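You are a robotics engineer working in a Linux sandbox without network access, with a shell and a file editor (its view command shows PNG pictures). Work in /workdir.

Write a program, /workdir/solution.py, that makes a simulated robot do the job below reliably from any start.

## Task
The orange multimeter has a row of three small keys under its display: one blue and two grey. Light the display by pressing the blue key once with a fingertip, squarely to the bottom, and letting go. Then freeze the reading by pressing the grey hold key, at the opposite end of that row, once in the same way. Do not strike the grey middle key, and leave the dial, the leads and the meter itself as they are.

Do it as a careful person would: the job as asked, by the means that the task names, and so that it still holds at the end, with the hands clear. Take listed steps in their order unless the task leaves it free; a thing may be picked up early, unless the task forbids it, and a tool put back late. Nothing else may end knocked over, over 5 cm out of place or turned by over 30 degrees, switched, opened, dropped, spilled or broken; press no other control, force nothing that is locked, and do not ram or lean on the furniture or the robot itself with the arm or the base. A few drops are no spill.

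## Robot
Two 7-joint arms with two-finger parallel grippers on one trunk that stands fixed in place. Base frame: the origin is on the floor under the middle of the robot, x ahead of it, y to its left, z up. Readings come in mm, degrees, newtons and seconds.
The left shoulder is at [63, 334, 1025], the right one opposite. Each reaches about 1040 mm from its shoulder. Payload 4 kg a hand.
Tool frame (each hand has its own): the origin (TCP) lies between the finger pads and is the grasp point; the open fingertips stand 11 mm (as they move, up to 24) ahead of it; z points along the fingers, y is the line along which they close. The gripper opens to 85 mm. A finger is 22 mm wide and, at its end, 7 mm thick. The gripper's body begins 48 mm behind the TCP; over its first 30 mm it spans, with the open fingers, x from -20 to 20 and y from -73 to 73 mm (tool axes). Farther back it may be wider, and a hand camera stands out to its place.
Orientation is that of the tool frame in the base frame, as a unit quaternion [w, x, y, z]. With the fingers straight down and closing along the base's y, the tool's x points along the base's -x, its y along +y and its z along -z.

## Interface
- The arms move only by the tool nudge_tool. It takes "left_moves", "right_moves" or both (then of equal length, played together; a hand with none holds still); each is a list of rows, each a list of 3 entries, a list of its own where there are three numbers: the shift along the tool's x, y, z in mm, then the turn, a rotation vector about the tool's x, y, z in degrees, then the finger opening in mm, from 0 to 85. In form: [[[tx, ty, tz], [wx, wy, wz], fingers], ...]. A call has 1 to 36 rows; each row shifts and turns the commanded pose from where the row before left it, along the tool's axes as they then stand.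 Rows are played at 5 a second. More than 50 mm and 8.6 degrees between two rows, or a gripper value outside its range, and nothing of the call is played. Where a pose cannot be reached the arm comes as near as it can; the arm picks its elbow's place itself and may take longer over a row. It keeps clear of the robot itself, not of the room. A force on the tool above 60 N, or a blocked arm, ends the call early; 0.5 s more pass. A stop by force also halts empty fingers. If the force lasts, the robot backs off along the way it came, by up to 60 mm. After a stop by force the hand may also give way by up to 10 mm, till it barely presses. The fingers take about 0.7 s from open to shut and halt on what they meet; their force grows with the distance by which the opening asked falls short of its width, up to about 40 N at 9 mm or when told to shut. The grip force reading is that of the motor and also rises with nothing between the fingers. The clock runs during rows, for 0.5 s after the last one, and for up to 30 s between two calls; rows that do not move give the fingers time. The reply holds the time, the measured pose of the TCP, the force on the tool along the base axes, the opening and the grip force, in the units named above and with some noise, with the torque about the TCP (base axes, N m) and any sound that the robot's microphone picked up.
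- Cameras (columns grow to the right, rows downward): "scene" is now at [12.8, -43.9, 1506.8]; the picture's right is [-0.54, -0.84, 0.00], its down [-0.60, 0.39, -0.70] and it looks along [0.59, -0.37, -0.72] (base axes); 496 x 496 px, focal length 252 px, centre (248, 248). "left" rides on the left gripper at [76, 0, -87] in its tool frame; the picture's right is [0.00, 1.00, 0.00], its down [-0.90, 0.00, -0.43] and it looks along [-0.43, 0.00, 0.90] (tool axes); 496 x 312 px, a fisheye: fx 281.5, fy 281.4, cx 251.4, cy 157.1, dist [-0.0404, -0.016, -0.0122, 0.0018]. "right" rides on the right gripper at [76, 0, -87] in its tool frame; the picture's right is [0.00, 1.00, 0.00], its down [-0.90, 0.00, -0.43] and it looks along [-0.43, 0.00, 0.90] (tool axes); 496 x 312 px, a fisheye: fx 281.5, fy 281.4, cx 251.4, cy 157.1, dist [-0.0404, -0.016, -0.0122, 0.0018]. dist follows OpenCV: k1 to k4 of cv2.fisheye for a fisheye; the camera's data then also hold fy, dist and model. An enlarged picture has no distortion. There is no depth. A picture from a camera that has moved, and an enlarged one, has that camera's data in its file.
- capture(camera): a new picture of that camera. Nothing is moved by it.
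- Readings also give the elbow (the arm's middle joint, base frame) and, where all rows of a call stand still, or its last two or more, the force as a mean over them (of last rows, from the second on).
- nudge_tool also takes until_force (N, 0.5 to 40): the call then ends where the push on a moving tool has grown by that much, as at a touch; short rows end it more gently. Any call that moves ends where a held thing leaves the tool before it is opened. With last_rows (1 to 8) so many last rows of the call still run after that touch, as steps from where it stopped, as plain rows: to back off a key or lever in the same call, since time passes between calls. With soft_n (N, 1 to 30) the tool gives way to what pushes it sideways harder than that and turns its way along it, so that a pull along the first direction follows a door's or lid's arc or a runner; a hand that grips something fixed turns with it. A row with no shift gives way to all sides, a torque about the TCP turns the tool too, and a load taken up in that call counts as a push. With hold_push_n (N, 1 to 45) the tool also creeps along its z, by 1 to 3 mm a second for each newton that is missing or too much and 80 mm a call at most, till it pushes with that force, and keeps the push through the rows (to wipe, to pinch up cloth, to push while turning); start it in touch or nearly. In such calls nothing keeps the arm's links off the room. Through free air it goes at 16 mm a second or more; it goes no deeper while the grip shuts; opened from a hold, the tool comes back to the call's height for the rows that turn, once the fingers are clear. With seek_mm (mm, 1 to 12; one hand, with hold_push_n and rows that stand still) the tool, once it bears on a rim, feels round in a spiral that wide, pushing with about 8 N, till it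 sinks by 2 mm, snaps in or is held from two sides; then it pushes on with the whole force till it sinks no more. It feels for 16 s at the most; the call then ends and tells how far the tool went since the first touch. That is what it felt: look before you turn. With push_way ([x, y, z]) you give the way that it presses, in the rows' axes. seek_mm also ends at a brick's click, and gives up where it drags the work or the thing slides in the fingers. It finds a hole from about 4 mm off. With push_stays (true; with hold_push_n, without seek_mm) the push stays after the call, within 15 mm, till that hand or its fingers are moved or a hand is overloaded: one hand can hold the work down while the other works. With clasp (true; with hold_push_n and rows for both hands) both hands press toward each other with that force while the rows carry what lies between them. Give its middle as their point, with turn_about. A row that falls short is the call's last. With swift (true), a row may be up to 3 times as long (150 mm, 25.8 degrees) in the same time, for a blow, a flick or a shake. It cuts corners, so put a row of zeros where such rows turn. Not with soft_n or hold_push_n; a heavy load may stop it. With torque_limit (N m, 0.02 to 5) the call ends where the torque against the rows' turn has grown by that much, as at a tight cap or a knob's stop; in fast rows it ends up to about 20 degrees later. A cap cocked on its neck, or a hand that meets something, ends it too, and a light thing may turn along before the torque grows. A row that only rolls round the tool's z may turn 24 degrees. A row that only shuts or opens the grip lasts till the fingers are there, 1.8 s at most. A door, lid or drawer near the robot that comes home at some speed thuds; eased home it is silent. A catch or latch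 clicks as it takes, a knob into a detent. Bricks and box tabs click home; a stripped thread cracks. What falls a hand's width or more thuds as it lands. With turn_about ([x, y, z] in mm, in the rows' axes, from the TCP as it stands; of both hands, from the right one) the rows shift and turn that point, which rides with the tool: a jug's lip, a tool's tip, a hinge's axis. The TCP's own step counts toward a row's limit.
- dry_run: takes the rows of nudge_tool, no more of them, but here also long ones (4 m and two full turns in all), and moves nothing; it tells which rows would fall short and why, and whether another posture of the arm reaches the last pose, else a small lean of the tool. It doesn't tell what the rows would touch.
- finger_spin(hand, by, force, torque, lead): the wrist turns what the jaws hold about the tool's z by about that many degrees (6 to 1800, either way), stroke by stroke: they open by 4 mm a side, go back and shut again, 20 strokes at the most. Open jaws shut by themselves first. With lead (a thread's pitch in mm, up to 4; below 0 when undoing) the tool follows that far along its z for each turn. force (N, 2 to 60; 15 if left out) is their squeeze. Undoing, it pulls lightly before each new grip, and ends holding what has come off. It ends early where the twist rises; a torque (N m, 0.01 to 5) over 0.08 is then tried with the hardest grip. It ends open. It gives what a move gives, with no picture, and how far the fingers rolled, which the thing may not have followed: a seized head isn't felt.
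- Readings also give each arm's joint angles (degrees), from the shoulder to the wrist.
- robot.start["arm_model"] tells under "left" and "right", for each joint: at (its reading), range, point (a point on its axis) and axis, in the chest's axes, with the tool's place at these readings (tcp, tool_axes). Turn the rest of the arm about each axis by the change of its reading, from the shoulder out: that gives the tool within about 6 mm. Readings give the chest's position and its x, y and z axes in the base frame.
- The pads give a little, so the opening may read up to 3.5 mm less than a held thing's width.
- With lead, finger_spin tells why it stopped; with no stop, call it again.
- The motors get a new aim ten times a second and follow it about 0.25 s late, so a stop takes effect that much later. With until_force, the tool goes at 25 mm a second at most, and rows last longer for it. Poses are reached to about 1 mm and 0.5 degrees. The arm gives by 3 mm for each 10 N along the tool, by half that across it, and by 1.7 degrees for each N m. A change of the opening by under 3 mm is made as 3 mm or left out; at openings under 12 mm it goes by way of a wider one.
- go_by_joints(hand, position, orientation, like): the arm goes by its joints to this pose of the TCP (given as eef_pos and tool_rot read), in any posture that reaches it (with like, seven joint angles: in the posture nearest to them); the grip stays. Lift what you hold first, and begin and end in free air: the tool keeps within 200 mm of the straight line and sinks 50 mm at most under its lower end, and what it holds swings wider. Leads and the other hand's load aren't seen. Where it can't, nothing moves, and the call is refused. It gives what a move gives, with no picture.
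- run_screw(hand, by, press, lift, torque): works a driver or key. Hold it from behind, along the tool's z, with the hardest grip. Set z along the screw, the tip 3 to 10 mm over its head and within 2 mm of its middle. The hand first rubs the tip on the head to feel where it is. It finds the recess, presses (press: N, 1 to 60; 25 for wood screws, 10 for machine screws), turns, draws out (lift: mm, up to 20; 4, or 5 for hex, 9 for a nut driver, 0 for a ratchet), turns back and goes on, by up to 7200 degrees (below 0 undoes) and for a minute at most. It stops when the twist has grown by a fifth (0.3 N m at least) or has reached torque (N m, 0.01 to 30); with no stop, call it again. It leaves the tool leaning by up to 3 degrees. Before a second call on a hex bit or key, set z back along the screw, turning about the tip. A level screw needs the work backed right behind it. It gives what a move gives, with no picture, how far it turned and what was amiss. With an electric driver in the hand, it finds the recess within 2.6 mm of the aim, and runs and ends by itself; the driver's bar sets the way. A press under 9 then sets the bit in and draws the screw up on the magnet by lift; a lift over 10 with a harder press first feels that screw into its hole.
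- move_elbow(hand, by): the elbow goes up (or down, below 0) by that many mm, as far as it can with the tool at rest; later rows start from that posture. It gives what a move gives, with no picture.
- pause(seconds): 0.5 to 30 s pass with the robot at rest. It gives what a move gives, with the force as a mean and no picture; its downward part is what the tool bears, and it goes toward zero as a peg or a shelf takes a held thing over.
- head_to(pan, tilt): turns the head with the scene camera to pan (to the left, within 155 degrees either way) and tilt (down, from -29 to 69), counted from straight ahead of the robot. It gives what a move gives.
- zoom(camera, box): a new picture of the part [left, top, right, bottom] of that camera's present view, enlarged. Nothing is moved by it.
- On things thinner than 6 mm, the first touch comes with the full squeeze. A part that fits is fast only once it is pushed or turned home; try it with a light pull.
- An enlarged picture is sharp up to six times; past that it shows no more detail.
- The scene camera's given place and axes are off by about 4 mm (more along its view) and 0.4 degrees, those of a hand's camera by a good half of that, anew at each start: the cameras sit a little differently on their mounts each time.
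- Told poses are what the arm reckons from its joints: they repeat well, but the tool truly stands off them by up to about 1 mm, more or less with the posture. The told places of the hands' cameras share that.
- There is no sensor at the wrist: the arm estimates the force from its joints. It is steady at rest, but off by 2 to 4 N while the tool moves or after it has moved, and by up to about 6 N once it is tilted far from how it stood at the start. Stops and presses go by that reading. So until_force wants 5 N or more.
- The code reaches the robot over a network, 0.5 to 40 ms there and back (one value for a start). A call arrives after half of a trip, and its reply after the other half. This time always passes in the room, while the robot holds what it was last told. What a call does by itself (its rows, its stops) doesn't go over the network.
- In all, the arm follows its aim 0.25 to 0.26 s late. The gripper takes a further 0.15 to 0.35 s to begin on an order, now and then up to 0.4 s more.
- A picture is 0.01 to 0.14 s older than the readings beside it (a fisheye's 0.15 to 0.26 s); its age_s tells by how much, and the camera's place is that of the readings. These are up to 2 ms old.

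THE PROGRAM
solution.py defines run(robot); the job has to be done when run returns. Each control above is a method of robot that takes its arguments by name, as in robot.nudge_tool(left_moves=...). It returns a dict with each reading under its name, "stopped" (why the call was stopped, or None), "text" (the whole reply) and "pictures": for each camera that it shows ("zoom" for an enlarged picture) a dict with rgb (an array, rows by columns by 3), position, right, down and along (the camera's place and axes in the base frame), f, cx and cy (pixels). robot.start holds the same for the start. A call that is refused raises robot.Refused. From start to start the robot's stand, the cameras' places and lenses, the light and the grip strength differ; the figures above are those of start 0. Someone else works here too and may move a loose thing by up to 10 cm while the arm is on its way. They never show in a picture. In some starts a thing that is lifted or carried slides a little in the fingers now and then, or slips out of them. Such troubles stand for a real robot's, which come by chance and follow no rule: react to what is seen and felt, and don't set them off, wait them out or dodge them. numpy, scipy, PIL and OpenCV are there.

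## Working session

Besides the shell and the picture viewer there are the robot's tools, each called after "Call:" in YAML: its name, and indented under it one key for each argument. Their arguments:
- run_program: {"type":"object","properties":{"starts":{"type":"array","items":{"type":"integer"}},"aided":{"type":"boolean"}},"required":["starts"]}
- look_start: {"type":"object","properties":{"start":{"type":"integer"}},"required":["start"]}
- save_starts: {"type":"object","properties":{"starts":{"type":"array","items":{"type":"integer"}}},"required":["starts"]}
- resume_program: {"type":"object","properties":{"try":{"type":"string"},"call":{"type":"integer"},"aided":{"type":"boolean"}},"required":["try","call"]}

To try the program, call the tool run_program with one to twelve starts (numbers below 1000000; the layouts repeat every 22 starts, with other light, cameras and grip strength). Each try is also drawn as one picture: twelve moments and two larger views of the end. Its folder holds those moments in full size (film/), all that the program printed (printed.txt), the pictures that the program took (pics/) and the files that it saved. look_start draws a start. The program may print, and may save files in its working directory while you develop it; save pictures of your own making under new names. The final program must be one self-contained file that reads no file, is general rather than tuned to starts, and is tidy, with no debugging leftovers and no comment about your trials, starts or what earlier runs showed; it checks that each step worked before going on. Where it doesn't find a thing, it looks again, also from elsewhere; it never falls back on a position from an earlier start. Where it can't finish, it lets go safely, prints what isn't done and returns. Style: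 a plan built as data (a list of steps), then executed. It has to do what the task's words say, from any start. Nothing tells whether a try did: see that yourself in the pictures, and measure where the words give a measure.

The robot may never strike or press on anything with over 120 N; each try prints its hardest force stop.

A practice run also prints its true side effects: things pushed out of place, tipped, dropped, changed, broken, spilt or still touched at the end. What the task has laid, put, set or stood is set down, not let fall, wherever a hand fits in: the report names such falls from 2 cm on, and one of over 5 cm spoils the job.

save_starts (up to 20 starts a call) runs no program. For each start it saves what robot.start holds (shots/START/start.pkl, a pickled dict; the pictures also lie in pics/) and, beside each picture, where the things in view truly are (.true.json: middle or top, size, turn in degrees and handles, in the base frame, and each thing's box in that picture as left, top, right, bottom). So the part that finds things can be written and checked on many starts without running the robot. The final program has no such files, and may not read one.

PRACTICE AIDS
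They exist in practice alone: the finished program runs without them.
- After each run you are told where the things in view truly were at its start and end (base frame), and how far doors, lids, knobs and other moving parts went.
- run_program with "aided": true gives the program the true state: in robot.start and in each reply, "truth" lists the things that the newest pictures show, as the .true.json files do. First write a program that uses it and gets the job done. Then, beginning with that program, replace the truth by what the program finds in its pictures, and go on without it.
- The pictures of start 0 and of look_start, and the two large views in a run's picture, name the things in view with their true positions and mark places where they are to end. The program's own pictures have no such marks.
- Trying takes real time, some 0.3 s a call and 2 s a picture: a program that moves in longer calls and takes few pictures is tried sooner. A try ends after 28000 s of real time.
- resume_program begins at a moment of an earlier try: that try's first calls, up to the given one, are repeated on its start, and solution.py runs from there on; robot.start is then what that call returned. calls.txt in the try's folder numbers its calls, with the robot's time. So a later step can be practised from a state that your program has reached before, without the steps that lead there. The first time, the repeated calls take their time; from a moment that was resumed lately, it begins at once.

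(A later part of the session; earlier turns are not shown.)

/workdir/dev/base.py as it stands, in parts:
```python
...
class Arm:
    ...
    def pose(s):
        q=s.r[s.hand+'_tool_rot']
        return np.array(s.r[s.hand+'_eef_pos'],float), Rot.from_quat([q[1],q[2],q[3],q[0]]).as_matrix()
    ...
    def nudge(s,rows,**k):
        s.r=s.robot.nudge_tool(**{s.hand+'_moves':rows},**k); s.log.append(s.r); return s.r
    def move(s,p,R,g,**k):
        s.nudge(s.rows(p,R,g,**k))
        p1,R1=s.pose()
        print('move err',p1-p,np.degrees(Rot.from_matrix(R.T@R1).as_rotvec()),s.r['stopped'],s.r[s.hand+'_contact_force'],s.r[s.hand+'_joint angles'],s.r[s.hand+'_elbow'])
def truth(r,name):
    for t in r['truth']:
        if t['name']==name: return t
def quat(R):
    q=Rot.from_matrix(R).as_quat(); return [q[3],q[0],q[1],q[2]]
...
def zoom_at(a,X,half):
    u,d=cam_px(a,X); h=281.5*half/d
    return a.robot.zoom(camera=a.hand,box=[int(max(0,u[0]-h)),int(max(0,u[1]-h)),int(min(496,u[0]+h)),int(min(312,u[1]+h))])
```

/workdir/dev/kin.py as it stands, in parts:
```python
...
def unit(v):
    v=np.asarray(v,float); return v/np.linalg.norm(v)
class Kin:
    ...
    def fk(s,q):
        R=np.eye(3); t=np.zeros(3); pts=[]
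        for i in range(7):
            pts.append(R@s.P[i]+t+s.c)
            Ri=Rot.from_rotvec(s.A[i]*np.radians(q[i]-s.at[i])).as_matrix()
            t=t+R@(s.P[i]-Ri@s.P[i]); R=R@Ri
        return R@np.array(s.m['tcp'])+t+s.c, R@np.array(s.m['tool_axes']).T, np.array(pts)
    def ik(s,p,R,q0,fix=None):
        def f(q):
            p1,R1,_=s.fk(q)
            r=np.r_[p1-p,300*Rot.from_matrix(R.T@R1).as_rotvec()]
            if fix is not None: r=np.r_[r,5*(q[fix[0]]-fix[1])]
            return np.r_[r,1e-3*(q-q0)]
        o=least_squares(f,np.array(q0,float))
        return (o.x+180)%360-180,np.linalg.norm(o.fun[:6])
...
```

Call:
run_program:
  starts: [1,2,3,6,7,8]
  aided: true

```text
start 1: the program crashed; ended at 16 s after 7 calls; force stops 0; side effects: none; picture: runs/006_start1/film.png
truly, at the start (base frame, mm): multimeter light key middle [596.0, -325.0, 881.0], slid to -0.0 (shut 0.0, open 2.0); multimeter hold key middle [629.0, -290.0, 881.0], slid to -0.0 (shut 0.0, open 2.0); multimeter max key middle [612.0, -307.0, 881.0], slid to -0.0 (shut 0.0, open 2.0); red test probe middle [459.0, -352.0, 786.0], turned 95.0 degrees; red lead plug middle [528.0, -266.0, 843.0], turned -133.0 degrees; power board mains plug middle [484.0, 216.0, 824.0], turned -90.0 degrees; black test probe middle [421.0, -202.0, 786.0], turned 21.0 degrees; red test lead middle [353.0, -385.0, 728.0]; multimeter dial middle [578.0, -275.0, 857.0], turned to 45.0 degrees (shut 0.0, open 135.0); backlight strip middle [645.0, 46.0, 804.0], turned -90.0 degrees; backlight strip middle [645.0, 14.0, 804.0], turned -90.0 degrees; backlight strip middle [645.0, 78.0, 804.0], turned -90.0 degrees; backlight strip middle [645.0, -18.0, 804.0], turned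 -90.0 degrees; multimeter middle [612.0, -308.0, 853.0], turned -133.0 degrees; backlight strip middle [645.0, -50.0, 804.0], turned -90.0 degrees; grey spare lead middle [557.0, -393.0, 782.0]
truly, at the end (base frame, mm): multimeter light key middle [596.0, -325.0, 881.0], slid to -0.0 (shut 0.0, open 2.0); multimeter hold key middle [629.0, -290.0, 881.0], slid to -0.0 (shut 0.0, open 2.0); multimeter max key middle [612.0, -307.0, 881.0], slid to -0.0 (shut 0.0, open 2.0); multimeter dial middle [578.0, -275.0, 857.0], turned to 45.0 degrees (shut 0.0, open 135.0); black lead plug middle [541.0, -253.0, 843.0], turned -133.0 degrees; red lead plug middle [528.0, -266.0, 843.0], turned -133.0 degrees; multimeter middle [612.0, -308.0, 853.0], turned -133.0 degrees; lid middle [723.0, -454.0, 1055.0], turned -150.0 degrees; water bottle middle [723.0, -454.0, 976.0], turned -150.0 degrees; hanging cord plug middle [699.0, -411.0, 857.0], turned 180.0 degrees; red test probe middle [459.0, -352.0, 786.0], turned 95.0 degrees; black spare lead middle [688.0, -213.0, 782.0]; grey spare lead middle [557.0, -393.0, 782.0]; backlight strip middle [645.0, -114.0, 804.0], turned -90.0 degrees; black test probe middle [421.0, -202.0, 786.0], turned 21.0 degrees; backlight strip middle [645.0, -82.0, 804.0], turned -90.0 degrees
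truly, parts that move: multimeter light key slides from 0 (shut) to 2 (open) mm: -0 at the start, -0 to -0 on the way, -0 at the end; multimeter hold key slides from 0 (shut) to 2 (open) mm: -0 at the start, -0 to -0 on the way, -0 at the end; multimeter max key slides from 0 (shut) to 2 (open) mm: -0 at the start, -0 to -0 on the way, -0 at the end; multimeter dial turns from 0 (shut) to 135 (open) degrees: 45 at the start, 45 to 45 on the way, 45 at the end
move err [-0.7  0.4 -0.4] [0.11 0.   0.  ] None [-1.8, 0.4, -0.8] [22.5, 17.5, -3.5, 66.2, 0.9, 96.2, 154.2] [179.1, 286.8, 1426.1]
gbj 15.6 None [18.7, 19.0, -7.3, 92.7, 33.4, 61.4, 96.6] [191.1, -290.9, 1423.0]
moved [0. 0. 0.]
Traceback (most recent call last):
  File "solution.py", line 63, in run
    out['far']=zoom_at(a,M-x*15,75)
               ~~~~~~~^^^^^^^^^^^^^
  File "solution.py", line 41, in zoom_at
    u,d=cam_px(a,X); h=281.5*half/d
        ~~~~~~^^^^^
  File "solution.py", line 35, in cam_px
    p,R=a.pose(); l=R.T@(X-p)-np.array([76,0,-87.])
        ~~~~~~^^
  File "solution.py", line 10, in pose
    q=s.r[s.hand+'_tool_rot']
      ~~~^^^^^^^^^^^^^^^^^^^^
KeyError: 'right_tool_rot'

start 2: the program crashed; ended at 16 s after 7 calls; force stops 0; side effects: none; picture: runs/006_start2/film.png
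truly, at the start (base frame, mm): multimeter light key middle [646.0, -325.0, 881.0], slid to -0.0 (shut 0.0, open 2.0); multimeter hold key middle [679.0, -290.0, 881.0], slid to -0.0 (shut 0.0, open 2.0); multimeter max key middle [662.0, -307.0, 881.0], slid to -0.0 (shut 0.0, open 2.0); power board mains plug middle [534.0, 216.0, 824.0], turned -90.0 degrees; backlight strip middle [695.0, 46.0, 804.0], turned -90.0 degrees; backlight strip middle [695.0, 78.0, 804.0], turned -90.0 degrees; backlight strip middle [695.0, 14.0, 804.0], turned -90.0 degrees; backlight strip middle [695.0, -18.0, 804.0], turned -90.0 degrees; red test probe middle [509.0, -351.0, 786.0], turned 95.0 degrees; black test probe middle [472.0, -202.0, 786.0], turned 21.0 degrees; backlight strip middle [695.0, -50.0, 804.0], turned -90.0 degrees; red test lead middle [403.0, -385.0, 728.0]; red lead plug middle [578.0, -266.0, 843.0], turned -133.0 degrees; backlight strip middle [695.0, -82.0, 804.0], turned -90.0 degrees; black lead plug middle [591.0, -253.0, 843.0], turned -133.0 degrees; backlight strip middle [695.0, -114.0, 804.0], turned -90.0 degrees
truly, at the end (base frame, mm): multimeter light key middle [646.0, -325.0, 881.0], slid to -0.0 (shut 0.0, open 2.0); multimeter hold key middle [679.0, -290.0, 881.0], slid to -0.0 (shut 0.0, open 2.0); multimeter max key middle [662.0, -307.0, 881.0], slid to -0.0 (shut 0.0, open 2.0); multimeter dial middle [628.0, -275.0, 857.0], turned to 45.0 degrees (shut 0.0, open 135.0); black lead plug middle [591.0, -253.0, 843.0], turned -133.0 degrees; multimeter middle [662.0, -307.0, 853.0], turned -133.0 degrees; red lead plug middle [578.0, -266.0, 843.0], turned -133.0 degrees; lid middle [773.0, -454.0, 1055.0], turned -150.0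 degrees; water bottle middle [773.0, -454.0, 976.0], turned -150.0 degrees; power board mains plug middle [534.0, 216.0, 824.0], turned -90.0 degrees; red test probe middle [509.0, -351.0, 786.0], turned 95.0 degrees; grey spare lead middle [607.0, -393.0, 782.0]; black spare lead middle [738.0, -212.0, 782.0]; backlight strip middle [695.0, -114.0, 804.0], turned -90.0 degrees; black test probe middle [472.0, -202.0, 786.0], turned 21.0 degrees; backlight strip middle [695.0, -82.0, 804.0], turned -90.0 degrees
truly, parts that move: multimeter light key slides from 0 (shut) to 2 (open) mm: -0 at the start, -0 to -0 on the way, -0 at the end; multimeter hold key slides from 0 (shut) to 2 (open) mm: -0 at the start, -0 to -0 on the way, -0 at the end; multimeter max key slides from 0 (shut) to 2 (open) mm: -0 at the start, -0 to -0 on the way, -0 at the end; multimeter dial turns from 0 (shut) to 135 (open) degrees: 45 at the start, 45 to 45 on the way, 45 at the end
move err [0.1 0.2 0.3] [0. 0. 0.] None [0.8, -0.2, -0.1] [12.9, 29.7, -15.6, 59.9, 7.6, 91.2, 153.7] [263.0, 289.0, 1390.9]
gbj 15.8 None [20.1, 25.0, -2.4, 83.5, 30.8, 62.6, 102.2] [228.0, -274.2, 1405.9]
moved [0. 0. 0.]
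Traceback (most recent call last):
  File "solution.py", line 63, in run
    out['far']=zoom_at(a,M-x*15,75)
               ~~~~~~~^^^^^^^^^^^^^
  File "solution.py", line 41, in zoom_at
    u,d=cam_px(a,X); h=281.5*half/d
        ~~~~~~^^^^^
  File "solution.py", line 35, in cam_px
    p,R=a.pose(); l=R.T@(X-p)-np.array([76,0,-87.])
        ~~~~~~^^
  File "solution.py", line 10, in pose
    q=s.r[s.hand+'_tool_rot']
      ~~~^^^^^^^^^^^^^^^^^^^^
KeyError: 'right_tool_rot'

start 3: the program crashed; ended at 17 s after 7 calls; force stops 0; side effects: none; picture: runs/006_start3/film.png
truly, at the start (base frame, mm): multimeter light key middle [696.0, -375.0, 881.0], slid to -0.0 (shut 0.0, open 2.0); multimeter hold key middle [729.0, -340.0, 881.0], slid to -0.0 (shut 0.0, open 2.0); multimeter max key middle [712.0, -357.0, 881.0], slid to -0.0 (shut 0.0, open 2.0); red test probe middle [559.0, -402.0, 786.0], turned 95.0 degrees; red lead plug middle [628.0, -316.0, 843.0], turned -133.0 degrees; multimeter dial middle [678.0, -325.0, 857.0], turned to 45.0 degrees (shut 0.0, open 135.0); red test lead middle [453.0, -435.0, 728.0]; black test probe middle [521.0, -252.0, 786.0], turned 21.0 degrees; multimeter middle [712.0, -358.0, 853.0], turned -133.0 degrees; grey spare lead middle [657.0, -443.0, 782.0]; power board mains plug middle [584.0, 166.0, 824.0], turned -90.0 degrees; black power adapter middle [704.0, -500.0, 794.0], turned -84.0 degrees; water bottle middle [823.0, -504.0, 976.0], turned -150.0 degrees; black test lead middle [436.0, -319.0, 689.0]; hanging cord plug middle [799.0, -461.0, 857.0], turned 180.0 degrees
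truly, at the end (base frame, mm): multimeter light key middle [696.0, -375.0, 881.0], slid to -0.0 (shut 0.0, open 2.0); multimeter hold key middle [729.0, -340.0, 881.0], slid to -0.0 (shut 0.0, open 2.0); multimeter max key middle [712.0, -357.0, 881.0], slid to -0.0 (shut 0.0, open 2.0); multimeter dial middle [678.0, -325.0, 857.0], turned to 45.0 degrees (shut 0.0, open 135.0); black lead plug middle [641.0, -303.0, 843.0], turned -133.0 degrees; multimeter middle [712.0, -358.0, 853.0], turned -133.0 degrees; red lead plug middle [628.0, -316.0, 843.0], turned -133.0 degrees; multimeter tilt stand middle [700.0, -346.0, 816.0], turned to -0.0 degrees (shut 0.0, open 45.0); lid middle [823.0, -504.0, 1055.0], turned -150.0 degrees; water bottle middle [823.0, -504.0, 976.0], turned -150.0 degrees; hanging cord plug middle [799.0, -461.0, 857.0], turned 180.0 degrees; red test probe middle [559.0, -402.0, 786.0], turned 95.0 degrees; black spare lead middle [788.0, -263.0, 782.0]; grey spare lead middle [657.0, -443.0, 782.0]; backlight strip middle [745.0, -164.0, 804.0], turned -90.0 degrees; black test probe middle [521.0, -252.0, 786.0], turned 21.0 degrees
truly, parts that move: multimeter light key slides from 0 (shut) to 2 (open) mm: -0 at the start, -0 to -0 on the way, -0 at the end; multimeter hold key slides from 0 (shut) to 2 (open) mm: -0 at the start, -0 to -0 on the way, -0 at the end; multimeter max key slides from 0 (shut) to 2 (open) mm: -0 at the start, -0 to -0 on the way, -0 at the end; multimeter dial turns from 0 (shut) to 135 (open) degrees: 45 at the start, 45 to 45 on the way, 45 at the end; multimeter tilt stand turns from 0 (shut) to 45 (open) degrees: -0 at the start, -0 to -0 on the way, -0 at the end
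move err [-0.3  0.5  0.1] [0.23 0.   0.  ] None [2.5, -0.3, 0.9] [24.2, 21.8, -10.6, 58.9, 3.7, 99.6, 146.6] [204.0, 271.0, 1416.0]
gbj 16.7 None [9.3, 29.4, -8.1, 76.4, 32.3, 62.7, 108.6] [264.0, -302.0, 1392.1]
moved [0. 0. 0.]
Traceback (most recent call last):
  File "solution.py", line 63, in run
    out['far']=zoom_at(a,M-x*15,75)
               ~~~~~~~^^^^^^^^^^^^^
  File "solution.py", line 41, in zoom_at
    u,d=cam_px(a,X); h=281.5*half/d
        ~~~~~~^^^^^
  File "solution.py", line 35, in cam_px
    p,R=a.pose(); l=R.T@(X-p)-np.array([76,0,-87.])
        ~~~~~~^^
  File "solution.py", line 10, in pose
    q=s.r[s.hand+'_tool_rot']
      ~~~^^^^^^^^^^^^^^^^^^^^
KeyError: 'right_tool_rot'

start 6: the program crashed; ended at 17 s after 7 calls; force stops 0; side effects: none; picture: runs/006_start6/film.png
truly, at the start (base frame, mm): multimeter light key middle [696.0, -375.0, 881.0], slid to -0.0 (shut 0.0, open 2.0); multimeter hold key middle [729.0, -340.0, 881.0], slid to -0.0 (shut 0.0, open 2.0); multimeter max key middle [712.0, -357.0, 881.0], slid to -0.0 (shut 0.0, open 2.0); red test probe middle [559.0, -402.0, 786.0], turned 95.0 degrees; red lead plug middle [628.0, -316.0, 843.0], turned -133.0 degrees; power board mains plug middle [584.0, 166.0, 824.0], turned -90.0 degrees; red test lead middle [453.0, -435.0, 728.0]; backlight strip middle [745.0, -68.0, 804.0], turned -90.0 degrees; black lead plug middle [641.0, -303.0, 843.0], turned -133.0 degrees; black test probe middle [521.0, -252.0, 786.0], turned 21.0 degrees; backlight strip middle [745.0, -36.0, 804.0], turned -90.0 degrees; backlight strip middle [745.0, -100.0, 804.0], turned -90.0 degrees; backlight strip middle [745.0, -4.0, 804.0], turned -90.0 degrees; multimeter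 dial middle [678.0, -325.0, 857.0], turned to 45.0 degrees (shut 0.0, open 135.0); backlight strip middle [745.0, -132.0, 804.0], turned -90.0 degrees; backlight strip middle [745.0, 28.0, 804.0], turned -90.0 degrees
truly, at the end (base frame, mm): multimeter light key middle [696.0, -375.0, 881.0], slid to -0.0 (shut 0.0, open 2.0); multimeter hold key middle [729.0, -340.0, 881.0], slid to -0.0 (shut 0.0, open 2.0); multimeter max key middle [712.0, -357.0, 881.0], slid to -0.0 (shut 0.0, open 2.0); multimeter dial middle [678.0, -325.0, 857.0], turned to 45.0 degrees (shut 0.0, open 135.0); black lead plug middle [641.0, -303.0, 843.0], turned -133.0 degrees; red lead plug middle [628.0, -316.0, 843.0], turned -133.0 degrees; multimeter middle [712.0, -358.0, 853.0], turned -133.0 degrees; multimeter tilt stand middle [700.0, -346.0, 816.0], turned to -0.0 degrees (shut 0.0, open 45.0); power board mains plug middle [584.0, 166.0, 824.0], turned -90.0 degrees; lid middle [823.0, -504.0, 1055.0], turned -150.0 degrees; water bottle middle [823.0, -504.0, 976.0], turned -150.0 degrees; black spare lead middle [788.0, -263.0, 782.0]; red test probe middle [559.0, -402.0, 786.0], turned 95.0 degrees; grey spare lead middle [657.0, -443.0, 782.0]; backlight strip middle [745.0, -164.0, 804.0], turned -90.0 degrees; black test probe middle [521.0, -252.0, 786.0], turned 21.0 degrees
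truly, parts that move: multimeter light key slides from 0 (shut) to 2 (open) mm: -0 at the start, -0 to -0 on the way, -0 at the end; multimeter hold key slides from 0 (shut) to 2 (open) mm: -0 at the start, -0 to -0 on the way, -0 at the end; multimeter max key slides from 0 (shut) to 2 (open) mm: -0 at the start, -0 to -0 on the way, -0 at the end; multimeter dial turns from 0 (shut) to 135 (open) degrees: 45 at the start, 45 to 45 on the way, 45 at the end; multimeter tilt stand turns from 0 (shut) to 45 (open) degrees: -0 at the start, -0 to -0 on the way, -0 at the end
move err [-1.   0.2 -0.4] [ 0.23 -0.    0.11] None [1.4, -1.2, -3.3] [22.3, 31.8, -7.3, 60.5, 3.7, 87.8, 151.6] [266.9, 251.0, 1383.0]
gbj 17.1 None [8.9, 29.5, -8.8, 76.2, 32.5, 62.9, 108.3] [264.9, -303.9, 1391.0]
moved [0. 0. 0.]
Traceback (most recent call last):
  File "solution.py", line 63, in run
    out['far']=zoom_at(a,M-x*15,75)
               ~~~~~~~^^^^^^^^^^^^^
  File "solution.py", line 41, in zoom_at
    u,d=cam_px(a,X); h=281.5*half/d
        ~~~~~~^^^^^
  File "solution.py", line 35, in cam_px
    p,R=a.pose(); l=R.T@(X-p)-np.array([76,0,-87.])
        ~~~~~~^^
  File "solution.py", line 10, in pose
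    q=s.r[s.hand+'_tool_rot']
      ~~~^^^^^^^^^^^^^^^^^^^^
KeyError: 'right_tool_rot'

start 7: the program crashed; ended at 16 s after 7 calls; force stops 0; side effects: none; picture: runs/006_start7/film.png
truly, at the start (base frame, mm): multimeter light key middle [596.0, -325.0, 881.0], slid to -0.0 (shut 0.0, open 2.0); multimeter hold key middle [629.0, -290.0, 881.0], slid to -0.0 (shut 0.0, open 2.0); multimeter max key middle [612.0, -307.0, 881.0], slid to -0.0 (shut 0.0, open 2.0); backlight strip middle [645.0, -18.0, 804.0], turned -90.0 degrees; backlight strip middle [645.0, -50.0, 804.0], turned -90.0 degrees; backlight strip middle [645.0, 14.0, 804.0], turned -90.0 degrees; backlight strip middle [645.0, -82.0, 804.0], turned -90.0 degrees; backlight strip middle [645.0, 46.0, 804.0], turned -90.0 degrees; backlight strip middle [645.0, -114.0, 804.0], turned -90.0 degrees; backlight strip middle [645.0, 78.0, 804.0], turned -90.0 degrees; black lead plug middle [541.0, -253.0, 843.0], turned -133.0 degrees; red test probe middle [459.0, -351.0, 786.0], turned 95.0 degrees; multimeter dial middle [578.0, -275.0, 857.0], turned to 45.0 degrees (shut 0.0, open 135.0); red lead plug middle [528.0, -266.0, 843.0], turned -133.0 degrees; black test probe middle [422.0, -202.0, 786.0], turned 21.0 degrees; red test lead middle [353.0, -385.0, 728.0]
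truly, at the end (base frame, mm): multimeter light key middle [596.0, -325.0, 881.0], slid to -0.0 (shut 0.0, open 2.0); multimeter hold key middle [629.0, -290.0, 881.0], slid to -0.0 (shut 0.0, open 2.0); multimeter max key middle [612.0, -307.0, 881.0], slid to -0.0 (shut 0.0, open 2.0); multimeter dial middle [578.0, -275.0, 857.0], turned to 45.0 degrees (shut 0.0, open 135.0); black lead plug middle [541.0, -253.0, 843.0], turned -133.0 degrees; red lead plug middle [528.0, -266.0, 843.0], turned -133.0 degrees; multimeter middle [612.0, -307.0, 853.0], turned -133.0 degrees; lid middle [723.0, -454.0, 1055.0], turned -150.0 degrees; water bottle middle [723.0, -454.0, 976.0], turned -150.0 degrees; hanging cord plug middle [699.0, -411.0, 857.0], turned -180.0 degrees; red test probe middle [459.0, -351.0, 786.0], turned 95.0 degrees; power board mains plug middle [484.0, 216.0, 824.0], turned -90.0 degrees; black spare lead middle [688.0, -212.0, 782.0]; grey spare lead middle [557.0, -393.0, 782.0]; backlight strip middle [645.0, -114.0, 804.0], turned -90.0 degrees; black test probe middle [422.0, -202.0, 786.0], turned 21.0 degrees
truly, parts that move: multimeter light key slides from 0 (shut) to 2 (open) mm: -0 at the start, -0 to -0 on the way, -0 at the end; multimeter hold key slides from 0 (shut) to 2 (open) mm: -0 at the start, -0 to -0 on the way, -0 at the end; multimeter max key slides from 0 (shut) to 2 (open) mm: -0 at the start, -0 to -0 on the way, -0 at the end; multimeter dial turns from 0 (shut) to 135 (open) degrees: 45 at the start, 45 to 45 on the way, 45 at the end
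move err [-1.  -0.3  0.1] [ 0.23 -0.   -0.  ] None [-0.2, 1.6, 0.7] [12.9, 29.6, -15.7, 58.6, 7.5, 92.6, 153.9] [262.0, 288.9, 1391.9]
gbj 15.5 None [18.6, 19.2, -7.5, 92.5, 33.5, 61.6, 96.8] [192.2, -290.9, 1423.2]
moved [0. 0. 0.]
Traceback (most recent call last):
  File "solution.py", line 63, in run
    out['far']=zoom_at(a,M-x*15,75)
               ~~~~~~~^^^^^^^^^^^^^
  File "solution.py", line 41, in zoom_at
    u,d=cam_px(a,X); h=281.5*half/d
        ~~~~~~^^^^^
  File "solution.py", line 35, in cam_px
    p,R=a.pose(); l=R.T@(X-p)-np.array([76,0,-87.])
        ~~~~~~^^
  File "solution.py", line 10, in pose
    q=s.r[s.hand+'_tool_rot']
      ~~~^^^^^^^^^^^^^^^^^^^^
KeyError: 'right_tool_rot'

start 8: the program crashed; ended at 15 s after 7 calls; force stops 0; side effects: none; picture: runs/006_start8/film.png
truly, at the start (base frame, mm): multimeter light key middle [646.0, -325.0, 881.0], slid to -0.0 (shut 0.0, open 2.0); multimeter hold key middle [679.0, -290.0, 881.0], slid to -0.0 (shut 0.0, open 2.0); multimeter max key middle [662.0, -307.0, 881.0], slid to -0.0 (shut 0.0, open 2.0); red lead plug middle [578.0, -266.0, 843.0], turned -133.0 degrees; red test probe middle [509.0, -352.0, 786.0], turned 95.0 degrees; multimeter dial middle [628.0, -275.0, 857.0], turned to 45.0 degrees (shut 0.0, open 135.0); black test probe middle [471.0, -202.0, 786.0], turned 21.0 degrees; multimeter middle [662.0, -308.0, 853.0], turned -133.0 degrees; red test lead middle [403.0, -385.0, 728.0]; grey spare lead middle [607.0, -393.0, 782.0]; lid middle [773.0, -454.0, 1055.0], turned -150.0 degrees; black power adapter middle [654.0, -450.0, 794.0], turned -84.0 degrees; water bottle middle [773.0, -454.0, 976.0], turned -150.0 degrees; black test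 lead middle [386.0, -269.0, 689.0]; power board mains plug middle [534.0, 216.0, 824.0], turned -90.0 degrees; hanging cord plug middle [749.0, -411.0, 857.0], turned 180.0 degrees
truly, at the end (base frame, mm): multimeter light key middle [646.0, -325.0, 881.0], slid to -0.0 (shut 0.0, open 2.0); multimeter hold key middle [679.0, -290.0, 881.0], slid to -0.0 (shut 0.0, open 2.0); multimeter max key middle [662.0, -307.0, 881.0], slid to -0.0 (shut 0.0, open 2.0); multimeter dial middle [628.0, -275.0, 857.0], turned to 45.0 degrees (shut 0.0, open 135.0); black lead plug middle [591.0, -253.0, 843.0], turned -133.0 degrees; red lead plug middle [578.0, -266.0, 843.0], turned -133.0 degrees; multimeter middle [662.0, -308.0, 853.0], turned -133.0 degrees; multimeter tilt stand middle [650.0, -296.0, 816.0], turned to -0.0 degrees (shut 0.0, open 45.0); lid middle [773.0, -454.0, 1055.0], turned -150.0 degrees; water bottle middle [773.0, -454.0, 976.0], turned -150.0 degrees; black spare lead middle [738.0, -213.0, 782.0]; red test probe middle [509.0, -352.0, 786.0], turned 95.0 degrees; grey spare lead middle [607.0, -393.0, 782.0]; backlight strip middle [695.0, -114.0, 804.0], turned -90.0 degrees; black test probe middle [471.0, -202.0, 786.0], turned 21.0 degrees; backlight strip middle [695.0, -82.0, 804.0], turned -90.0 degrees
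truly, parts that move: multimeter light key slides from 0 (shut) to 2 (open) mm: -0 at the start, -0 to -0 on the way, -0 at the end; multimeter hold key slides from 0 (shut) to 2 (open) mm: -0 at the start, -0 to -0 on the way, -0 at the end; multimeter max key slides from 0 (shut) to 2 (open) mm: -0 at the start, -0 to -0 on the way, -0 at the end; multimeter dial turns from 0 (shut) to 135 (open) degrees: 45 at the start, 45 to 45 on the way, 45 at the end; multimeter tilt stand turns from 0 (shut) to 45 (open) degrees: -0 at the start, -0 to -0 on the way, -0 at the end
move err [-0.2  0.8 -0.1] [0.23 0.   0.  ] None [-1.3, -1.1, 0.2] [10.7, 19.2, -22.3, 64.2, 7.1, 97.8, 149.1] [195.0, 310.0, 1423.1]
gbj 15.3 None [19.6, 24.8, -2.7, 83.6, 30.4, 62.4, 102.4] [228.0, -275.8, 1407.0]
moved [0. 0. 0.]
Traceback (most recent call last):
  File "solution.py", line 63, in run
    out['far']=zoom_at(a,M-x*15,75)
               ~~~~~~~^^^^^^^^^^^^^
  File "solution.py", line 41, in zoom_at
    u,d=cam_px(a,X); h=281.5*half/d
        ~~~~~~^^^^^
  File "solution.py", line 35, in cam_px
    p,R=a.pose(); l=R.T@(X-p)-np.array([76,0,-87.])
        ~~~~~~^^
  File "solution.py", line 10, in pose
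    q=s.r[s.hand+'_tool_rot']
      ~~~^^^^^^^^^^^^^^^^^^^^
KeyError: 'right_tool_rot'
```

```bash
cd /workdir; cat > dev/path.py <<'E'
from kin import *
import json
def sweep(k,q0,q1,M):
    A=[]
    for t in np.linspace(0,1,41):
        p,Rt,pts=k.fk(q0+(q1-q0)*t)
        cam=p+Rt@[100,0,-87]
        A.append([p[1]-M[1],cam[1]-M[1],pts[3][1]-M[1],pts[5][1]-M[1],p[2]])
    return np.array(A)
for s in range(26):
    d=pickle.load(open(f'shots/{s}/start.pkl','rb')); k=Kin(d,'right')
    q0=np.array(d['right_joint angles'])
    T={t['name']:t for t in json.load(open(f'shots/{s}/pics/000_left.true.json'))['things']}
    M=np.array(T['multimeter max key']['centre'])
    z=unit([.35,-.33,-.88]); y=unit([.682,.731,0]); y=unit(y-z*(y@z)); x=np.cross(y,z); R=np.c_[x,y,z]
    like=[35,30,30,85,10,55,120] if q0[1]>0 else [-145,-30,-150,85,10,55,120]
    q1,_=k.ik(M-170*z,R,like,(2,like[2]))
    A=sweep(k,q0,q1,M)
    qm=q1.copy(); qm[6]=q0[6]
    B=np.vstack([sweep(k,q0,qm,M),sweep(k,qm,q1,M)])
    print(s,'start',A[0,:4],'direct',A.min(0),'two',B.min(0),q1.round())
E
PYTHONPATH=dev python dev/path.py
```

```text
0 start [-71.9 -71.8 135.3 -72.3] direct [ -74.9 -149.6  135.3  -72.3 1030.2] two [ -74.9  -74.1  135.3  -72.3 1030.2] [-150.  -31. -150.   78.    8.   56.  127.]
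1 start [-49.5 -49.6 179.6 -50.1] direct [ -79.8 -153.1   94.8  -50.1 1027.3] two [ -79.7  -92.2   94.8  -50.1 1027.2] [-136.  -21. -150.   93.   18.   55.  112.]
2 start [-31.2 -31.2 191.  -31. ] direct [ -61.4 -134.8  112.   -31.  1021.6] two [ -61.4  -72.6  112.   -31.  1021.6] [-141.  -27. -150.   84.   13.   56.  118.]
3 start [-94.8 -94.9  77.5 -95.1] direct [ -94.8 -166.3   77.5  -95.1 1030.2] two [ -94.8  -94.9   77.5  -95.1 1030.1] [ 33.  30.  30.  79.   9.  56. 124.]
4 start [-75.8 -76.  -27.9 -75.6] direct [ -75.8 -150.6  -27.9  -75.6 1030.2] two [ -75.8  -76.   -27.9  -75.6 1030.2] [ 47.  20.  30.  95.  19.  56. 108.]
5 start [-77.7 -77.6 102.3 -78. ] direct [ -80.3 -157.8   97.7  -78.  1030.2] two [ -80.3  -82.5   97.7  -78.  1030.1] [ 42.  26.  30.  86.  14.  57. 114.]
6 start [-99.6 -99.6  60.8 -99.9] direct [ -99.6 -170.7   60.8  -99.9 1030.2] two [ -99.6  -99.6   60.8  -99.9 1030.1] [ 33.  30.  30.  79.   9.  56. 124.]
7 start [-54.4 -54.6 182.2 -54.8] direct [ -83.8 -157.7   94.7  -54.8 1023.4] two [ -83.7  -98.    94.7  -54.8 1023.3] [-136.  -21. -150.   93.   18.   55.  112.]
8 start [-55.1 -55.  207.5 -55. ] direct [ -84.3 -165.7  112.   -55.  1008.9] two [ -84.4 -106.4  112.   -55.  1008.9] [-141.  -27. -150.   84.   13.   56.  118.]
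9 start [-27.6 -27.7 189.6 -27.9] direct [ -57.3 -132.5   94.6  -27.9 1013.3] two [ -57.3  -73.6   94.6  -27.9 1013.3] [-136.  -21. -150.   93.   18.   55.  112.]
10 start [  2.4   1.6 146.5   1. ] direct [ -20.9  -95.4  112.     1.  1030.2] two [ -21.   -23.8  112.     1.  1030.1] [-141.  -27. -150.   84.   13.   56.  118.]
11 start [-30.8 -30.8 184.7 -30.7] direct [ -61.5 -135.5   94.9  -30.7 1022.9] two [ -61.5  -75.1   94.9  -30.7 1022.9] [-137.  -21. -150.   93.   18.   55.  112.]
12 start [-59.3 -59.  208.3 -59.1] direct [ -91.8 -173.1  111.9  -59.6 1008.4] two [ -91.8 -115.3  111.9  -59.6 1008.4] [-141.  -27. -150.   84.   13.   56.  118.]
13 start [-52.5 -52.7 -15.4 -52.5] direct [ -52.5 -128.4  -15.4  -52.5 1030.2] two [ -52.5  -52.7  -15.4  -52.5 1030.1] [ 47.  20.  30.  95.  19.  56. 108.]
14 start [-42.  -42.3 169.2 -42.7] direct [ -68.1 -140.3  112.1  -42.7 1030.2] two [ -68.1  -73.5  112.1  -42.7 1030.1] [-141.  -27. -150.   84.   13.   56.  118.]
15 start [-84.5 -84.2 -28.4 -84.7] direct [ -84.5 -161.3  -28.4  -84.7 1030.2] two [ -84.5  -84.2  -28.4  -84.7 1030.1] [ 42.  26.  30.  86.  14.  57. 114.]
16 start [-75.  -75.   91.7 -74.7] direct [ -75.  -151.1   91.7  -74.7 1030.2] two [ -75.   -75.3   91.7  -74.7 1030.2] [ 42.  26.  30.  86.  14.  57. 114.]
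17 start [-23.3 -23.4 180.1 -23.6] direct [ -53.2 -125.6  111.9  -23.6 1029.9] two [ -53.1  -60.5  111.9  -23.6 1029.9] [-141.  -27. -150.   84.   13.   56.  118.]
18 start [-84.4 -84.5 -28.6 -84.7] direct [ -84.4 -161.5  -28.6  -84.7 1030.2] two [ -84.4  -84.5  -28.6  -84.7 1030.2] [ 42.  26.  30.  86.  14.  57. 114.]
19 start [-22.9 -22.9 195.9 -22.8] direct [ -54.6 -128.1  111.9  -22.8 1019.6] two [ -54.6  -66.6  111.9  -22.8 1019.6] [-141.  -27. -150.   84.   13.   56.  118.]
20 start [-31.3 -31.5 183.7 -32. ] direct [ -62.5 -134.5  112.   -32.  1029.7] two [ -62.5  -70.5  112.   -32.  1029.7] [-141.  -27. -150.   84.   13.   56.  118.]
21 start [-39.8 -39.5 157.4 -39.2] direct [ -62.3 -134.7  111.9  -39.2 1030.2] two [ -62.3  -64.9  111.9  -39.2 1030.2] [-141.  -27. -150.   84.   13.   56.  118.]
22 start [ -6.6  -6.8 150.   -7. ] direct [ -17.9  -97.4  138.5   -7.  1030.2] two [ -17.8  -19.9  138.5   -7.  1030.1] [ 33.  30.  30.  79.   9.  56. 124.]
23 start [-33.1 -33.3 186.5 -33.3] direct [ -63.7 -137.9   94.8  -33.3 1021.4] two [ -63.8  -78.2   94.8  -33.3 1021.4] [-136.  -21. -150.   93.   18.   55.  112.]
24 start [-62.4 -62.6  67.1 -62.5] direct [ -62.4 -138.4   67.1  -62.5 1030.2] two [ -62.4  -62.6   67.1  -62.5 1030.1] [ 42.  26.  30.  86.  14.  57. 114.]
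25 start [-23.4 -23.5 131.3 -23.4] direct [ -29.  -107.3  131.3  -23.4 1030.2] two [ -29.   -27.4  131.3  -23.4 1030.2] [ 33.  30.  30.  79.   9.  56. 124.]
```

```bash
cd /workdir; (cat dev/base.py; sed -n '/^class Kin/,/^if __name__/p' dev/kin.py | head -n -1; echo "from scipy.optimize import least_squares") > solution.py; cat >> solution.py <<'E'
LOG=open('log.txt','w')
import builtins
def print(*a): builtins.print(*a,file=LOG,flush=True)
def run(robot):
    a=Arm(robot,'right'); l=Arm(robot,'left')
    out={}
    def tr(r):
        L=np.array(truth(r,'multimeter light key')['handles'][0]);H=np.array(truth(r,'multimeter hold key')['handles'][0])
        z=unit(truth(r,'multimeter light key')['axis']); y=unit(H-L); y=unit(y-z*(y@z)); x=np.cross(y,z)
        return L,H,(L+H)/2,x,y,z,np.c_[x,y,z]
    def keep(n,r):
        out[n]=r; r['arm']=a.r; return r
    L,H,M,x,y,z,R=tr(a.r)
    for c in ('left','right','scene'):
        p=robot.start['pictures'][c]; d=M+x*10-p['position']; v=np.array([d@p['right'],d@p['down'],d@p['along']])
        r=np.hypot(*v[:2]); u=np.array([p['cx'],p['cy']])+p['f']*(v[:2]/v[2] if c=='scene' else v[:2]/r*np.arctan2(r,v[2]))
        h=max(42,p['f']*140/np.linalg.norm(d)); hh,ww=p['rgb'].shape[:2]
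        keep('start_'+c,robot.zoom(camera=c,box=[int(max(0,u[0]-h)),int(max(0,u[1]-h)),int(min(ww,u[0]+h)),int(min(hh,u[1]+h))]))
    p,Rl=l.pose(); l.move(np.array([p[0],max(p[1],M[1]+450),p[2]]),Rl,85)
    a.r=l.r
    a.nudge([[[0,0,0],[0,0,0],0]])
    k=Kin(robot.start,'right'); q0=np.array(a.r['right_joint angles'])
    like=[35,30,30,85,10,55,120] if q0[1]>0 else [-145,-30,-150,85,10,55,120]
    q1,_=k.ik(M-170*z-x*10,R,like,(2,like[2])); qm=q1.copy(); qm[6]=np.clip(q0[6],-150,150)
    for q in (qm,q1):
        p,Rq,_=k.fk(q)
        a.r=robot.go_by_joints(hand='right',position=p.tolist(),orientation=quat(Rq),like=q.tolist())
        print('gbj',a.r['clock'],a.r['stopped'],q,a.r['right_joint angles'],a.r['right_elbow'])
    keep('far_raw',robot.capture(camera='right'))
    M0=M; L,H,M,x,y,z,R=tr(out['far_raw']); print('moved',M-M0)
    keep('far',zoom_at(a,M-x*15,75))
    keep('finger',robot.zoom(camera='right',box=[206,160,296,250]))
    for key,name,n in ((L,'multimeter light key','L'),(H,'multimeter hold key','H')):
        a.move(key-z*60,R,0)
        keep('hover'+n,zoom_at(a,M,45))
        a.move(key-z*28,R,0)
        keep('near'+n,zoom_at(a,M,45))
        def show(tag):
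            f=np.array(a.r['right_contact_force']); t=truth(a.r,name)
            print(tag,a.r['clock'],R.T@(a.pose()[0]-key),R.T@f,t and (t['now'],t['centre']),a.r['stopped'],a.r.get('heard'))
        show('s')
        for i in range(10):
            a.nudge([[[0,0,1],[0,0,0],0]]); show(i)
            if 'heard' in a.r: break
        a.nudge([[[0,0,2],[0,0,0],0]]); show('+2')
        a.nudge([[[0,0,-10],[0,0,0],0]]); show('back')
    a.move(M-z*170-x*10,R,0)
    keep('end',zoom_at(a,M-x*15,75))
    pickle.dump(out,open('out.pkl','wb'))
E
```

```text
(no output)
```

Call:
run_program:
  starts: [1,6]
  aided: true

```text
start 1: the program ran to its end; ended at 38 s after 36 calls; force stops 0; side effects: none; picture: runs/007_start1/film.png
truly, at the start (base frame, mm): multimeter light key middle [596.0, -325.0, 881.0], slid to -0.0 (shut 0.0, open 2.0); multimeter hold key middle [629.0, -290.0, 881.0], slid to -0.0 (shut 0.0, open 2.0); multimeter max key middle [612.0, -307.0, 881.0], slid to -0.0 (shut 0.0, open 2.0); red test probe middle [459.0, -352.0, 786.0], turned 95.0 degrees; red lead plug middle [528.0, -266.0, 843.0], turned -133.0 degrees; power board mains plug middle [484.0, 216.0, 824.0], turned -90.0 degrees; black test probe middle [421.0, -202.0, 786.0], turned 21.0 degrees; red test lead middle [353.0, -385.0, 728.0]; multimeter dial middle [578.0, -275.0, 857.0], turned to 45.0 degrees (shut 0.0, open 135.0); backlight strip middle [645.0, 46.0, 804.0], turned -90.0 degrees; backlight strip middle [645.0, 14.0, 804.0], turned -90.0 degrees; backlight strip middle [645.0, 78.0, 804.0], turned -90.0 degrees; backlight strip middle [645.0, -18.0, 804.0], turned -90.0 degrees; multimeter middle [612.0, -308.0, 853.0], turned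 -133.0 degrees; backlight strip middle [645.0, -50.0, 804.0], turned -90.0 degrees; grey spare lead middle [557.0, -393.0, 782.0]
truly, at the end (base frame, mm): multimeter light key middle [596.0, -325.0, 881.0], slid to -0.0 (shut 0.0, open 2.0); multimeter hold key middle [629.0, -290.0, 881.0], slid to -0.0 (shut 0.0, open 2.0); multimeter max key middle [612.0, -307.0, 881.0], slid to -0.0 (shut 0.0, open 2.0); multimeter dial middle [578.0, -275.0, 857.0], turned to 45.0 degrees (shut 0.0, open 135.0); black lead plug middle [540.0, -253.0, 843.0], turned -133.0 degrees; multimeter middle [612.0, -307.0, 853.0], turned -133.0 degrees; red lead plug middle [528.0, -266.0, 843.0], turned -133.0 degrees; lid middle [723.0, -454.0, 1055.0], turned -150.0 degrees; water bottle middle [723.0, -454.0, 976.0], turned -150.0 degrees; red test probe middle [459.0, -352.0, 786.0], turned 95.0 degrees; black spare lead middle [688.0, -213.0, 782.0]; grey spare lead middle [557.0, -393.0, 782.0]; backlight strip middle [645.0, -114.0, 804.0], turned -90.0 degrees; black test probe middle [421.0, -202.0, 786.0], turned 21.0 degrees; backlight strip middle [645.0, -82.0, 804.0], turned -90.0 degrees; black power adapter middle [604.0, -450.0, 794.0], turned -84.0 degrees
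truly, parts that move: multimeter light key slides from 0 (shut) to 2 (open) mm: -0 at the start, -0 to 1.5 on the way, -0 at the end; multimeter hold key slides from 0 (shut) to 2 (open) mm: -0 at the start, -0 to 1.5 on the way, -0 at the end; multimeter max key slides from 0 (shut) to 2 (open) mm: -0 at the start, -0 to -0 on the way, -0 at the end; multimeter dial turns from 0 (shut) to 135 (open) degrees: 45 at the start, 45 to 45 on the way, 45 at the end

start 6: the program ran to its end; ended at 38 s after 37 calls; force stops 0; side effects: none; picture: runs/007_start6/film.png
truly, at the start (base frame, mm): multimeter light key middle [696.0, -375.0, 881.0], slid to -0.0 (shut 0.0, open 2.0); multimeter hold key middle [729.0, -340.0, 881.0], slid to -0.0 (shut 0.0, open 2.0); multimeter max key middle [712.0, -357.0, 881.0], slid to -0.0 (shut 0.0, open 2.0); red test probe middle [559.0, -402.0, 786.0], turned 95.0 degrees; red lead plug middle [628.0, -316.0, 843.0], turned -133.0 degrees; power board mains plug middle [584.0, 166.0, 824.0], turned -90.0 degrees; red test lead middle [453.0, -435.0, 728.0]; backlight strip middle [745.0, -68.0, 804.0], turned -90.0 degrees; black lead plug middle [641.0, -303.0, 843.0], turned -133.0 degrees; black test probe middle [521.0, -252.0, 786.0], turned 21.0 degrees; backlight strip middle [745.0, -36.0, 804.0], turned -90.0 degrees; backlight strip middle [745.0, -100.0, 804.0], turned -90.0 degrees; backlight strip middle [745.0, -4.0, 804.0], turned -90.0 degrees; multimeter dial middle [678.0, -325.0, 857.0], turned to 45.0 degrees (shut 0.0, open 135.0); backlight strip middle [745.0, -132.0, 804.0], turned -90.0 degrees; backlight strip middle [745.0, 28.0, 804.0], turned -90.0 degrees
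truly, at the end (base frame, mm): multimeter light key middle [696.0, -375.0, 881.0], slid to -0.0 (shut 0.0, open 2.0); multimeter hold key middle [729.0, -340.0, 881.0], slid to -0.0 (shut 0.0, open 2.0); multimeter max key middle [712.0, -357.0, 881.0], slid to -0.0 (shut 0.0, open 2.0); multimeter dial middle [678.0, -325.0, 857.0], turned to 45.0 degrees (shut 0.0, open 135.0); black lead plug middle [641.0, -303.0, 843.0], turned -133.0 degrees; red lead plug middle [628.0, -316.0, 843.0], turned -133.0 degrees; multimeter middle [712.0, -357.0, 853.0], turned -133.0 degrees; power board mains plug middle [584.0, 166.0, 824.0], turned -90.0 degrees; lid middle [823.0, -504.0, 1055.0], turned -150.0 degrees; water bottle middle [823.0, -504.0, 976.0], turned -150.0 degrees; red test probe middle [559.0, -402.0, 786.0], turned 95.0 degrees; black spare lead middle [788.0, -263.0, 782.0]; grey spare lead middle [657.0, -443.0, 782.0]; backlight strip middle [745.0, -164.0, 804.0], turned -90.0 degrees; black test probe middle [521.0, -252.0, 786.0], turned 21.0 degrees; backlight strip middle [745.0, -132.0, 804.0], turned -90.0 degrees
truly, parts that move: multimeter light key slides from 0 (shut) to 2 (open) mm: -0 at the start, -0 to 1.5 on the way, -0 at the end; multimeter hold key slides from 0 (shut) to 2 (open) mm: -0 at the start, -0 to 1.5 on the way, -0 at the end; multimeter max key slides from 0 (shut) to 2 (open) mm: -0 at the start, -0 to -0 on the way, -0 at the end; multimeter dial turns from 0 (shut) to 135 (open) degrees: 45 at the start, 45 to 45 on the way, 45 at the end; multimeter tilt stand turns from 0 (shut) to 45 (open) degrees: -0 at the start, -0 to -0 on the way, -0 at the end
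```

```bash
cd /workdir; cat runs/007_*/log.txt
```

```text
move err [-0.2  0.6  0.1] [0.23 0.   0.  ] None [-1.7, 0.5, -0.9] [22.5, 17.6, -3.5, 66.1, 0.9, 96.3, 154.3] [178.8, 287.0, 1425.9]
gbj 7.9 None [-137.6   -20.96 -150.     92.04   17.01   55.37 -131.8 ] [-131.4, -22.6, -140.9, 91.9, 12.3, 54.6, -127.9] [156.9, -194.9, 1412.0]
gbj 20.8 None [-137.6   -20.96 -150.     92.04   17.01   55.37  113.25] [-133.9, -21.9, -144.7, 91.8, 14.4, 55.1, 115.3] [158.7, -203.1, 1413.9]
moved [0. 0. 0.]
move err [ 0.64  0.16 -0.05] [-0.16  0.07 -0.05] None [0.3, 1.0, -1.7] [-141.1, -29.3, -144.2, 102.6, 9.8, 35.2, 120.2] [211.9, -185.1, 1390.0]
move err [ 0.07  0.19 -0.27] [-0.15  0.19 -0.2 ] None [0.5, 0.2, -0.4] [-144.8, -32.3, -146.6, 103.4, 9.7, 30.8, 120.4] [236.9, -184.9, 1378.0]
s 23.2 [  0.2    0.19 -27.8 ] [-0.01  0.49  0.46] (-0.0, [596.0, -325.0, 881.0]) None None
0 23.9 [  0.3    0.52 -26.26] [ 1.87 -0.45  0.  ] (-0.0, [596.0, -325.0, 881.0]) None None
1 24.6 [  0.32   0.45 -26.38] [ 2.09 -0.3   0.11] (-0.0, [596.0, -325.0, 881.0]) None None
2 25.4 [  0.32  -0.27 -25.25] [ 1.09 -0.63  1.23] (-0.0, [596.0, -325.0, 881.0]) None None
3 26.1 [  0.26   0.13 -23.85] [ 0.23 -0.33 -0.92] (-0.0, [596.0, -325.0, 881.0]) None None
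4 27.0 [  0.27   0.2  -23.39] [-0.58 -0.48 -2.42] (0.6, [596.0, -325.0, 880.0]) None None
5 27.7 [  0.52  -0.16 -22.51] [ 0.27  0.76 -3.  ] (1.0, [596.0, -325.0, 880.0]) None click
+2 28.4 [  0.18   0.3  -21.18] [-1.79  0.42 -3.24] (1.5, [598.0, -326.0, 879.0]) None None
back 29.1 [  0.73  -0.2  -29.8 ] [0.74 0.44 0.5 ] (-0.0, [596.0, -325.0, 881.0]) None None
move err [0.54 0.16 0.35] [0.07 0.02 0.42] None [-1.4, 1.4, 0.0] [-140.8, -33.8, -146.2, 94.1, 8.3, 40.5, 118.0] [232.9, -167.1, 1373.0]
move err [ 0.37  0.59 -0.87] [ 0.06 -0.18 -0.32] None [-1.2, 0.8, 0.2] [-143.0, -37.0, -146.8, 95.0, 7.3, 36.0, 119.3] [253.8, -161.9, 1359.1]
s 31.0 [  0.53   0.68 -27.3 ] [ 1.15 -0.24 -0.86] (-0.0, [629.0, -290.0, 881.0]) None None
0 31.8 [ -0.34  -0.34 -26.6 ] [ 1.52  1.46 -0.37] (-0.0, [629.0, -290.0, 881.0]) None None
1 32.5 [ -0.02   0.14 -24.95] [ 0.86 -0.13  0.67] (-0.0, [629.0, -290.0, 881.0]) None None
2 33.2 [ -0.18   0.21 -25.09] [0.92 0.16 0.52] (-0.0, [629.0, -290.0, 881.0]) None None
3 33.9 [  0.21  -0.07 -24.39] [ 0.97  1.02 -0.53] (-0.0, [629.0, -290.0, 881.0]) None None
4 34.7 [  0.1   -0.09 -23.42] [ 2.71  2.22 -2.28] (0.5, [629.0, -290.0, 880.0]) None None
5 35.4 [  0.02   0.39 -22.8 ] [ 2.56 -0.81 -2.88] (1.0, [630.0, -290.0, 879.0]) None click
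+2 36.1 [ -0.57   0.71 -21.34] [ 1.27  0.97 -1.6 ] (1.5, [631.0, -290.0, 878.0]) None None
back 36.8 [ -0.21  -0.08 -29.74] [1.95 0.62 0.07] (-0.0, [629.0, -290.0, 881.0]) None None
move err [ 0.24 -0.32  0.34] [ 0.16  0.2  -0.02] None [0.2, 2.2, -1.8] [-133.8, -22.0, -144.1, 91.6, 13.5, 55.2, 116.3] [159.1, -201.9, 1413.9]
move err [-0.9 -0.2 -0.1] [ 0.23 -0.    0.11] None [1.1, -1.2, -3.4] [22.3, 31.8, -7.3, 60.4, 3.6, 87.9, 151.5] [266.9, 251.0, 1383.0]
gbj 5.4 None [  32.02   30.46   30.     77.59    8.69   57.18 -147.4 ] [32.4, 30.8, 31.0, 77.1, 7.7, 57.8, -146.7] [247.9, -217.8, 1385.1]
gbj 19.7 None [ 32.02  30.46  30.    77.59   8.69  57.18 125.15] [30.9, 30.1, 28.1, 77.6, 9.8, 57.2, 124.2] [246.0, -225.1, 1386.9]
moved [0. 0. 0.]
move err [-0.66 -0.74 -0.15] [ 0.08 -0.29 -0.06] None [-0.1, -0.6, 0.0] [25.6, 36.9, 28.1, 86.8, 7.7, 40.3, 126.2] [292.0, -225.1, 1360.2]
move err [ 0.57 -0.01  0.33] [ 0.11 -0.28  0.04] None [0.3, -0.2, -0.9] [23.2, 40.1, 26.8, 86.3, 7.3, 37.2, 126.5] [313.0, -228.0, 1344.9]
s 22.1 [ -0.53   0.38 -28.09] [0.12 0.06 0.96] (-0.0, [696.0, -375.0, 881.0]) None None
0 22.8 [  0.05   0.6  -27.15] [ 0.61 -0.93  1.49] (-0.0, [696.0, -375.0, 881.0]) None None
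1 23.6 [ -0.11   0.79 -25.81] [0.7  0.   0.99] (-0.0, [696.0, -375.0, 881.0]) None None
2 24.3 [  0.08  -0.   -24.78] [0.89 0.3  0.77] (-0.0, [696.0, -375.0, 881.0]) None None
3 25.0 [ -0.54   0.39 -23.52] [ 1.14 -0.11 -0.28] (0.0, [696.0, -375.0, 881.0]) None None
4 25.7 [ -0.44   0.39 -23.35] [ 0.59 -0.19 -0.55] (0.2, [696.0, -375.0, 880.0]) None None
5 26.4 [  0.03   0.67 -22.47] [ 1.11 -0.73 -1.4 ] (1.0, [697.0, -375.0, 880.0]) None click
+2 27.2 [ -0.54   1.06 -21.13] [-0.62  0.65 -1.83] (1.5, [698.0, -376.0, 879.0]) None None
back 27.9 [  0.28   0.42 -29.55] [-0.73 -0.56  2.91] (-0.0, [696.0, -375.0, 881.0]) None None
move err [-0.36  0.26 -0.35] [ 0.1  -0.08 -0.33] None [-0.1, 0.0, -1.0] [26.1, 41.3, 26.0, 77.7, 7.8, 45.9, 123.7] [313.9, -212.0, 1339.0]
move err [ 1.17 -0.01  1.23] [-0.21  0.01  0.34] None [1.5, -0.6, -0.2] [24.7, 44.4, 26.7, 77.2, 5.2, 42.9, 125.1] [331.9, -212.0, 1323.0]
s 29.8 [ -1.35   0.79 -28.67] [-1.22  0.59  0.9 ] (-0.0, [729.0, -340.0, 881.0]) None None
0 30.5 [ -0.7    0.58 -27.65] [-1.33  0.58  1.3 ] (-0.0, [729.0, -340.0, 881.0]) None None
1 31.2 [ -0.79  -0.36 -26.24] [-1.21  0.81  0.78] (-0.0, [729.0, -340.0, 881.0]) None None
2 31.9 [ -0.92   0.18 -24.68] [-0.89  0.75  0.03] (-0.0, [729.0, -340.0, 881.0]) None None
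3 32.7 [ -1.01   0.26 -24.98] [-0.85  0.75  0.12] (-0.0, [729.0, -340.0, 881.0]) None None
4 33.4 [ -0.59   0.74 -23.15] [-0.62 -0.   -1.14] (0.3, [729.0, -340.0, 880.0]) None None
5 34.1 [ -0.4    0.67 -23.26] [-1.6   0.04 -0.72] (0.2, [729.0, -340.0, 880.0]) None None
6 34.9 [ -0.76   0.51 -22.15] [ 0.36 -0.04 -1.56] (1.2, [730.0, -340.0, 879.0]) None click
+2 35.6 [ -1.14   0.83 -20.92] [-0.21  1.17 -2.96] (1.5, [731.0, -340.0, 878.0]) None None
back 36.3 [ -0.67  -0.11 -28.81] [-1.07  0.93  2.52] (-0.0, [729.0, -340.0, 881.0]) None None
move err [-0.46 -0.22  1.14] [-0.58 -0.03 -0.05] None [0.4, -1.1, -2.4] [31.4, 29.9, 29.0, 78.2, 9.3, 56.5, 124.9] [244.0, -225.2, 1388.0]
```

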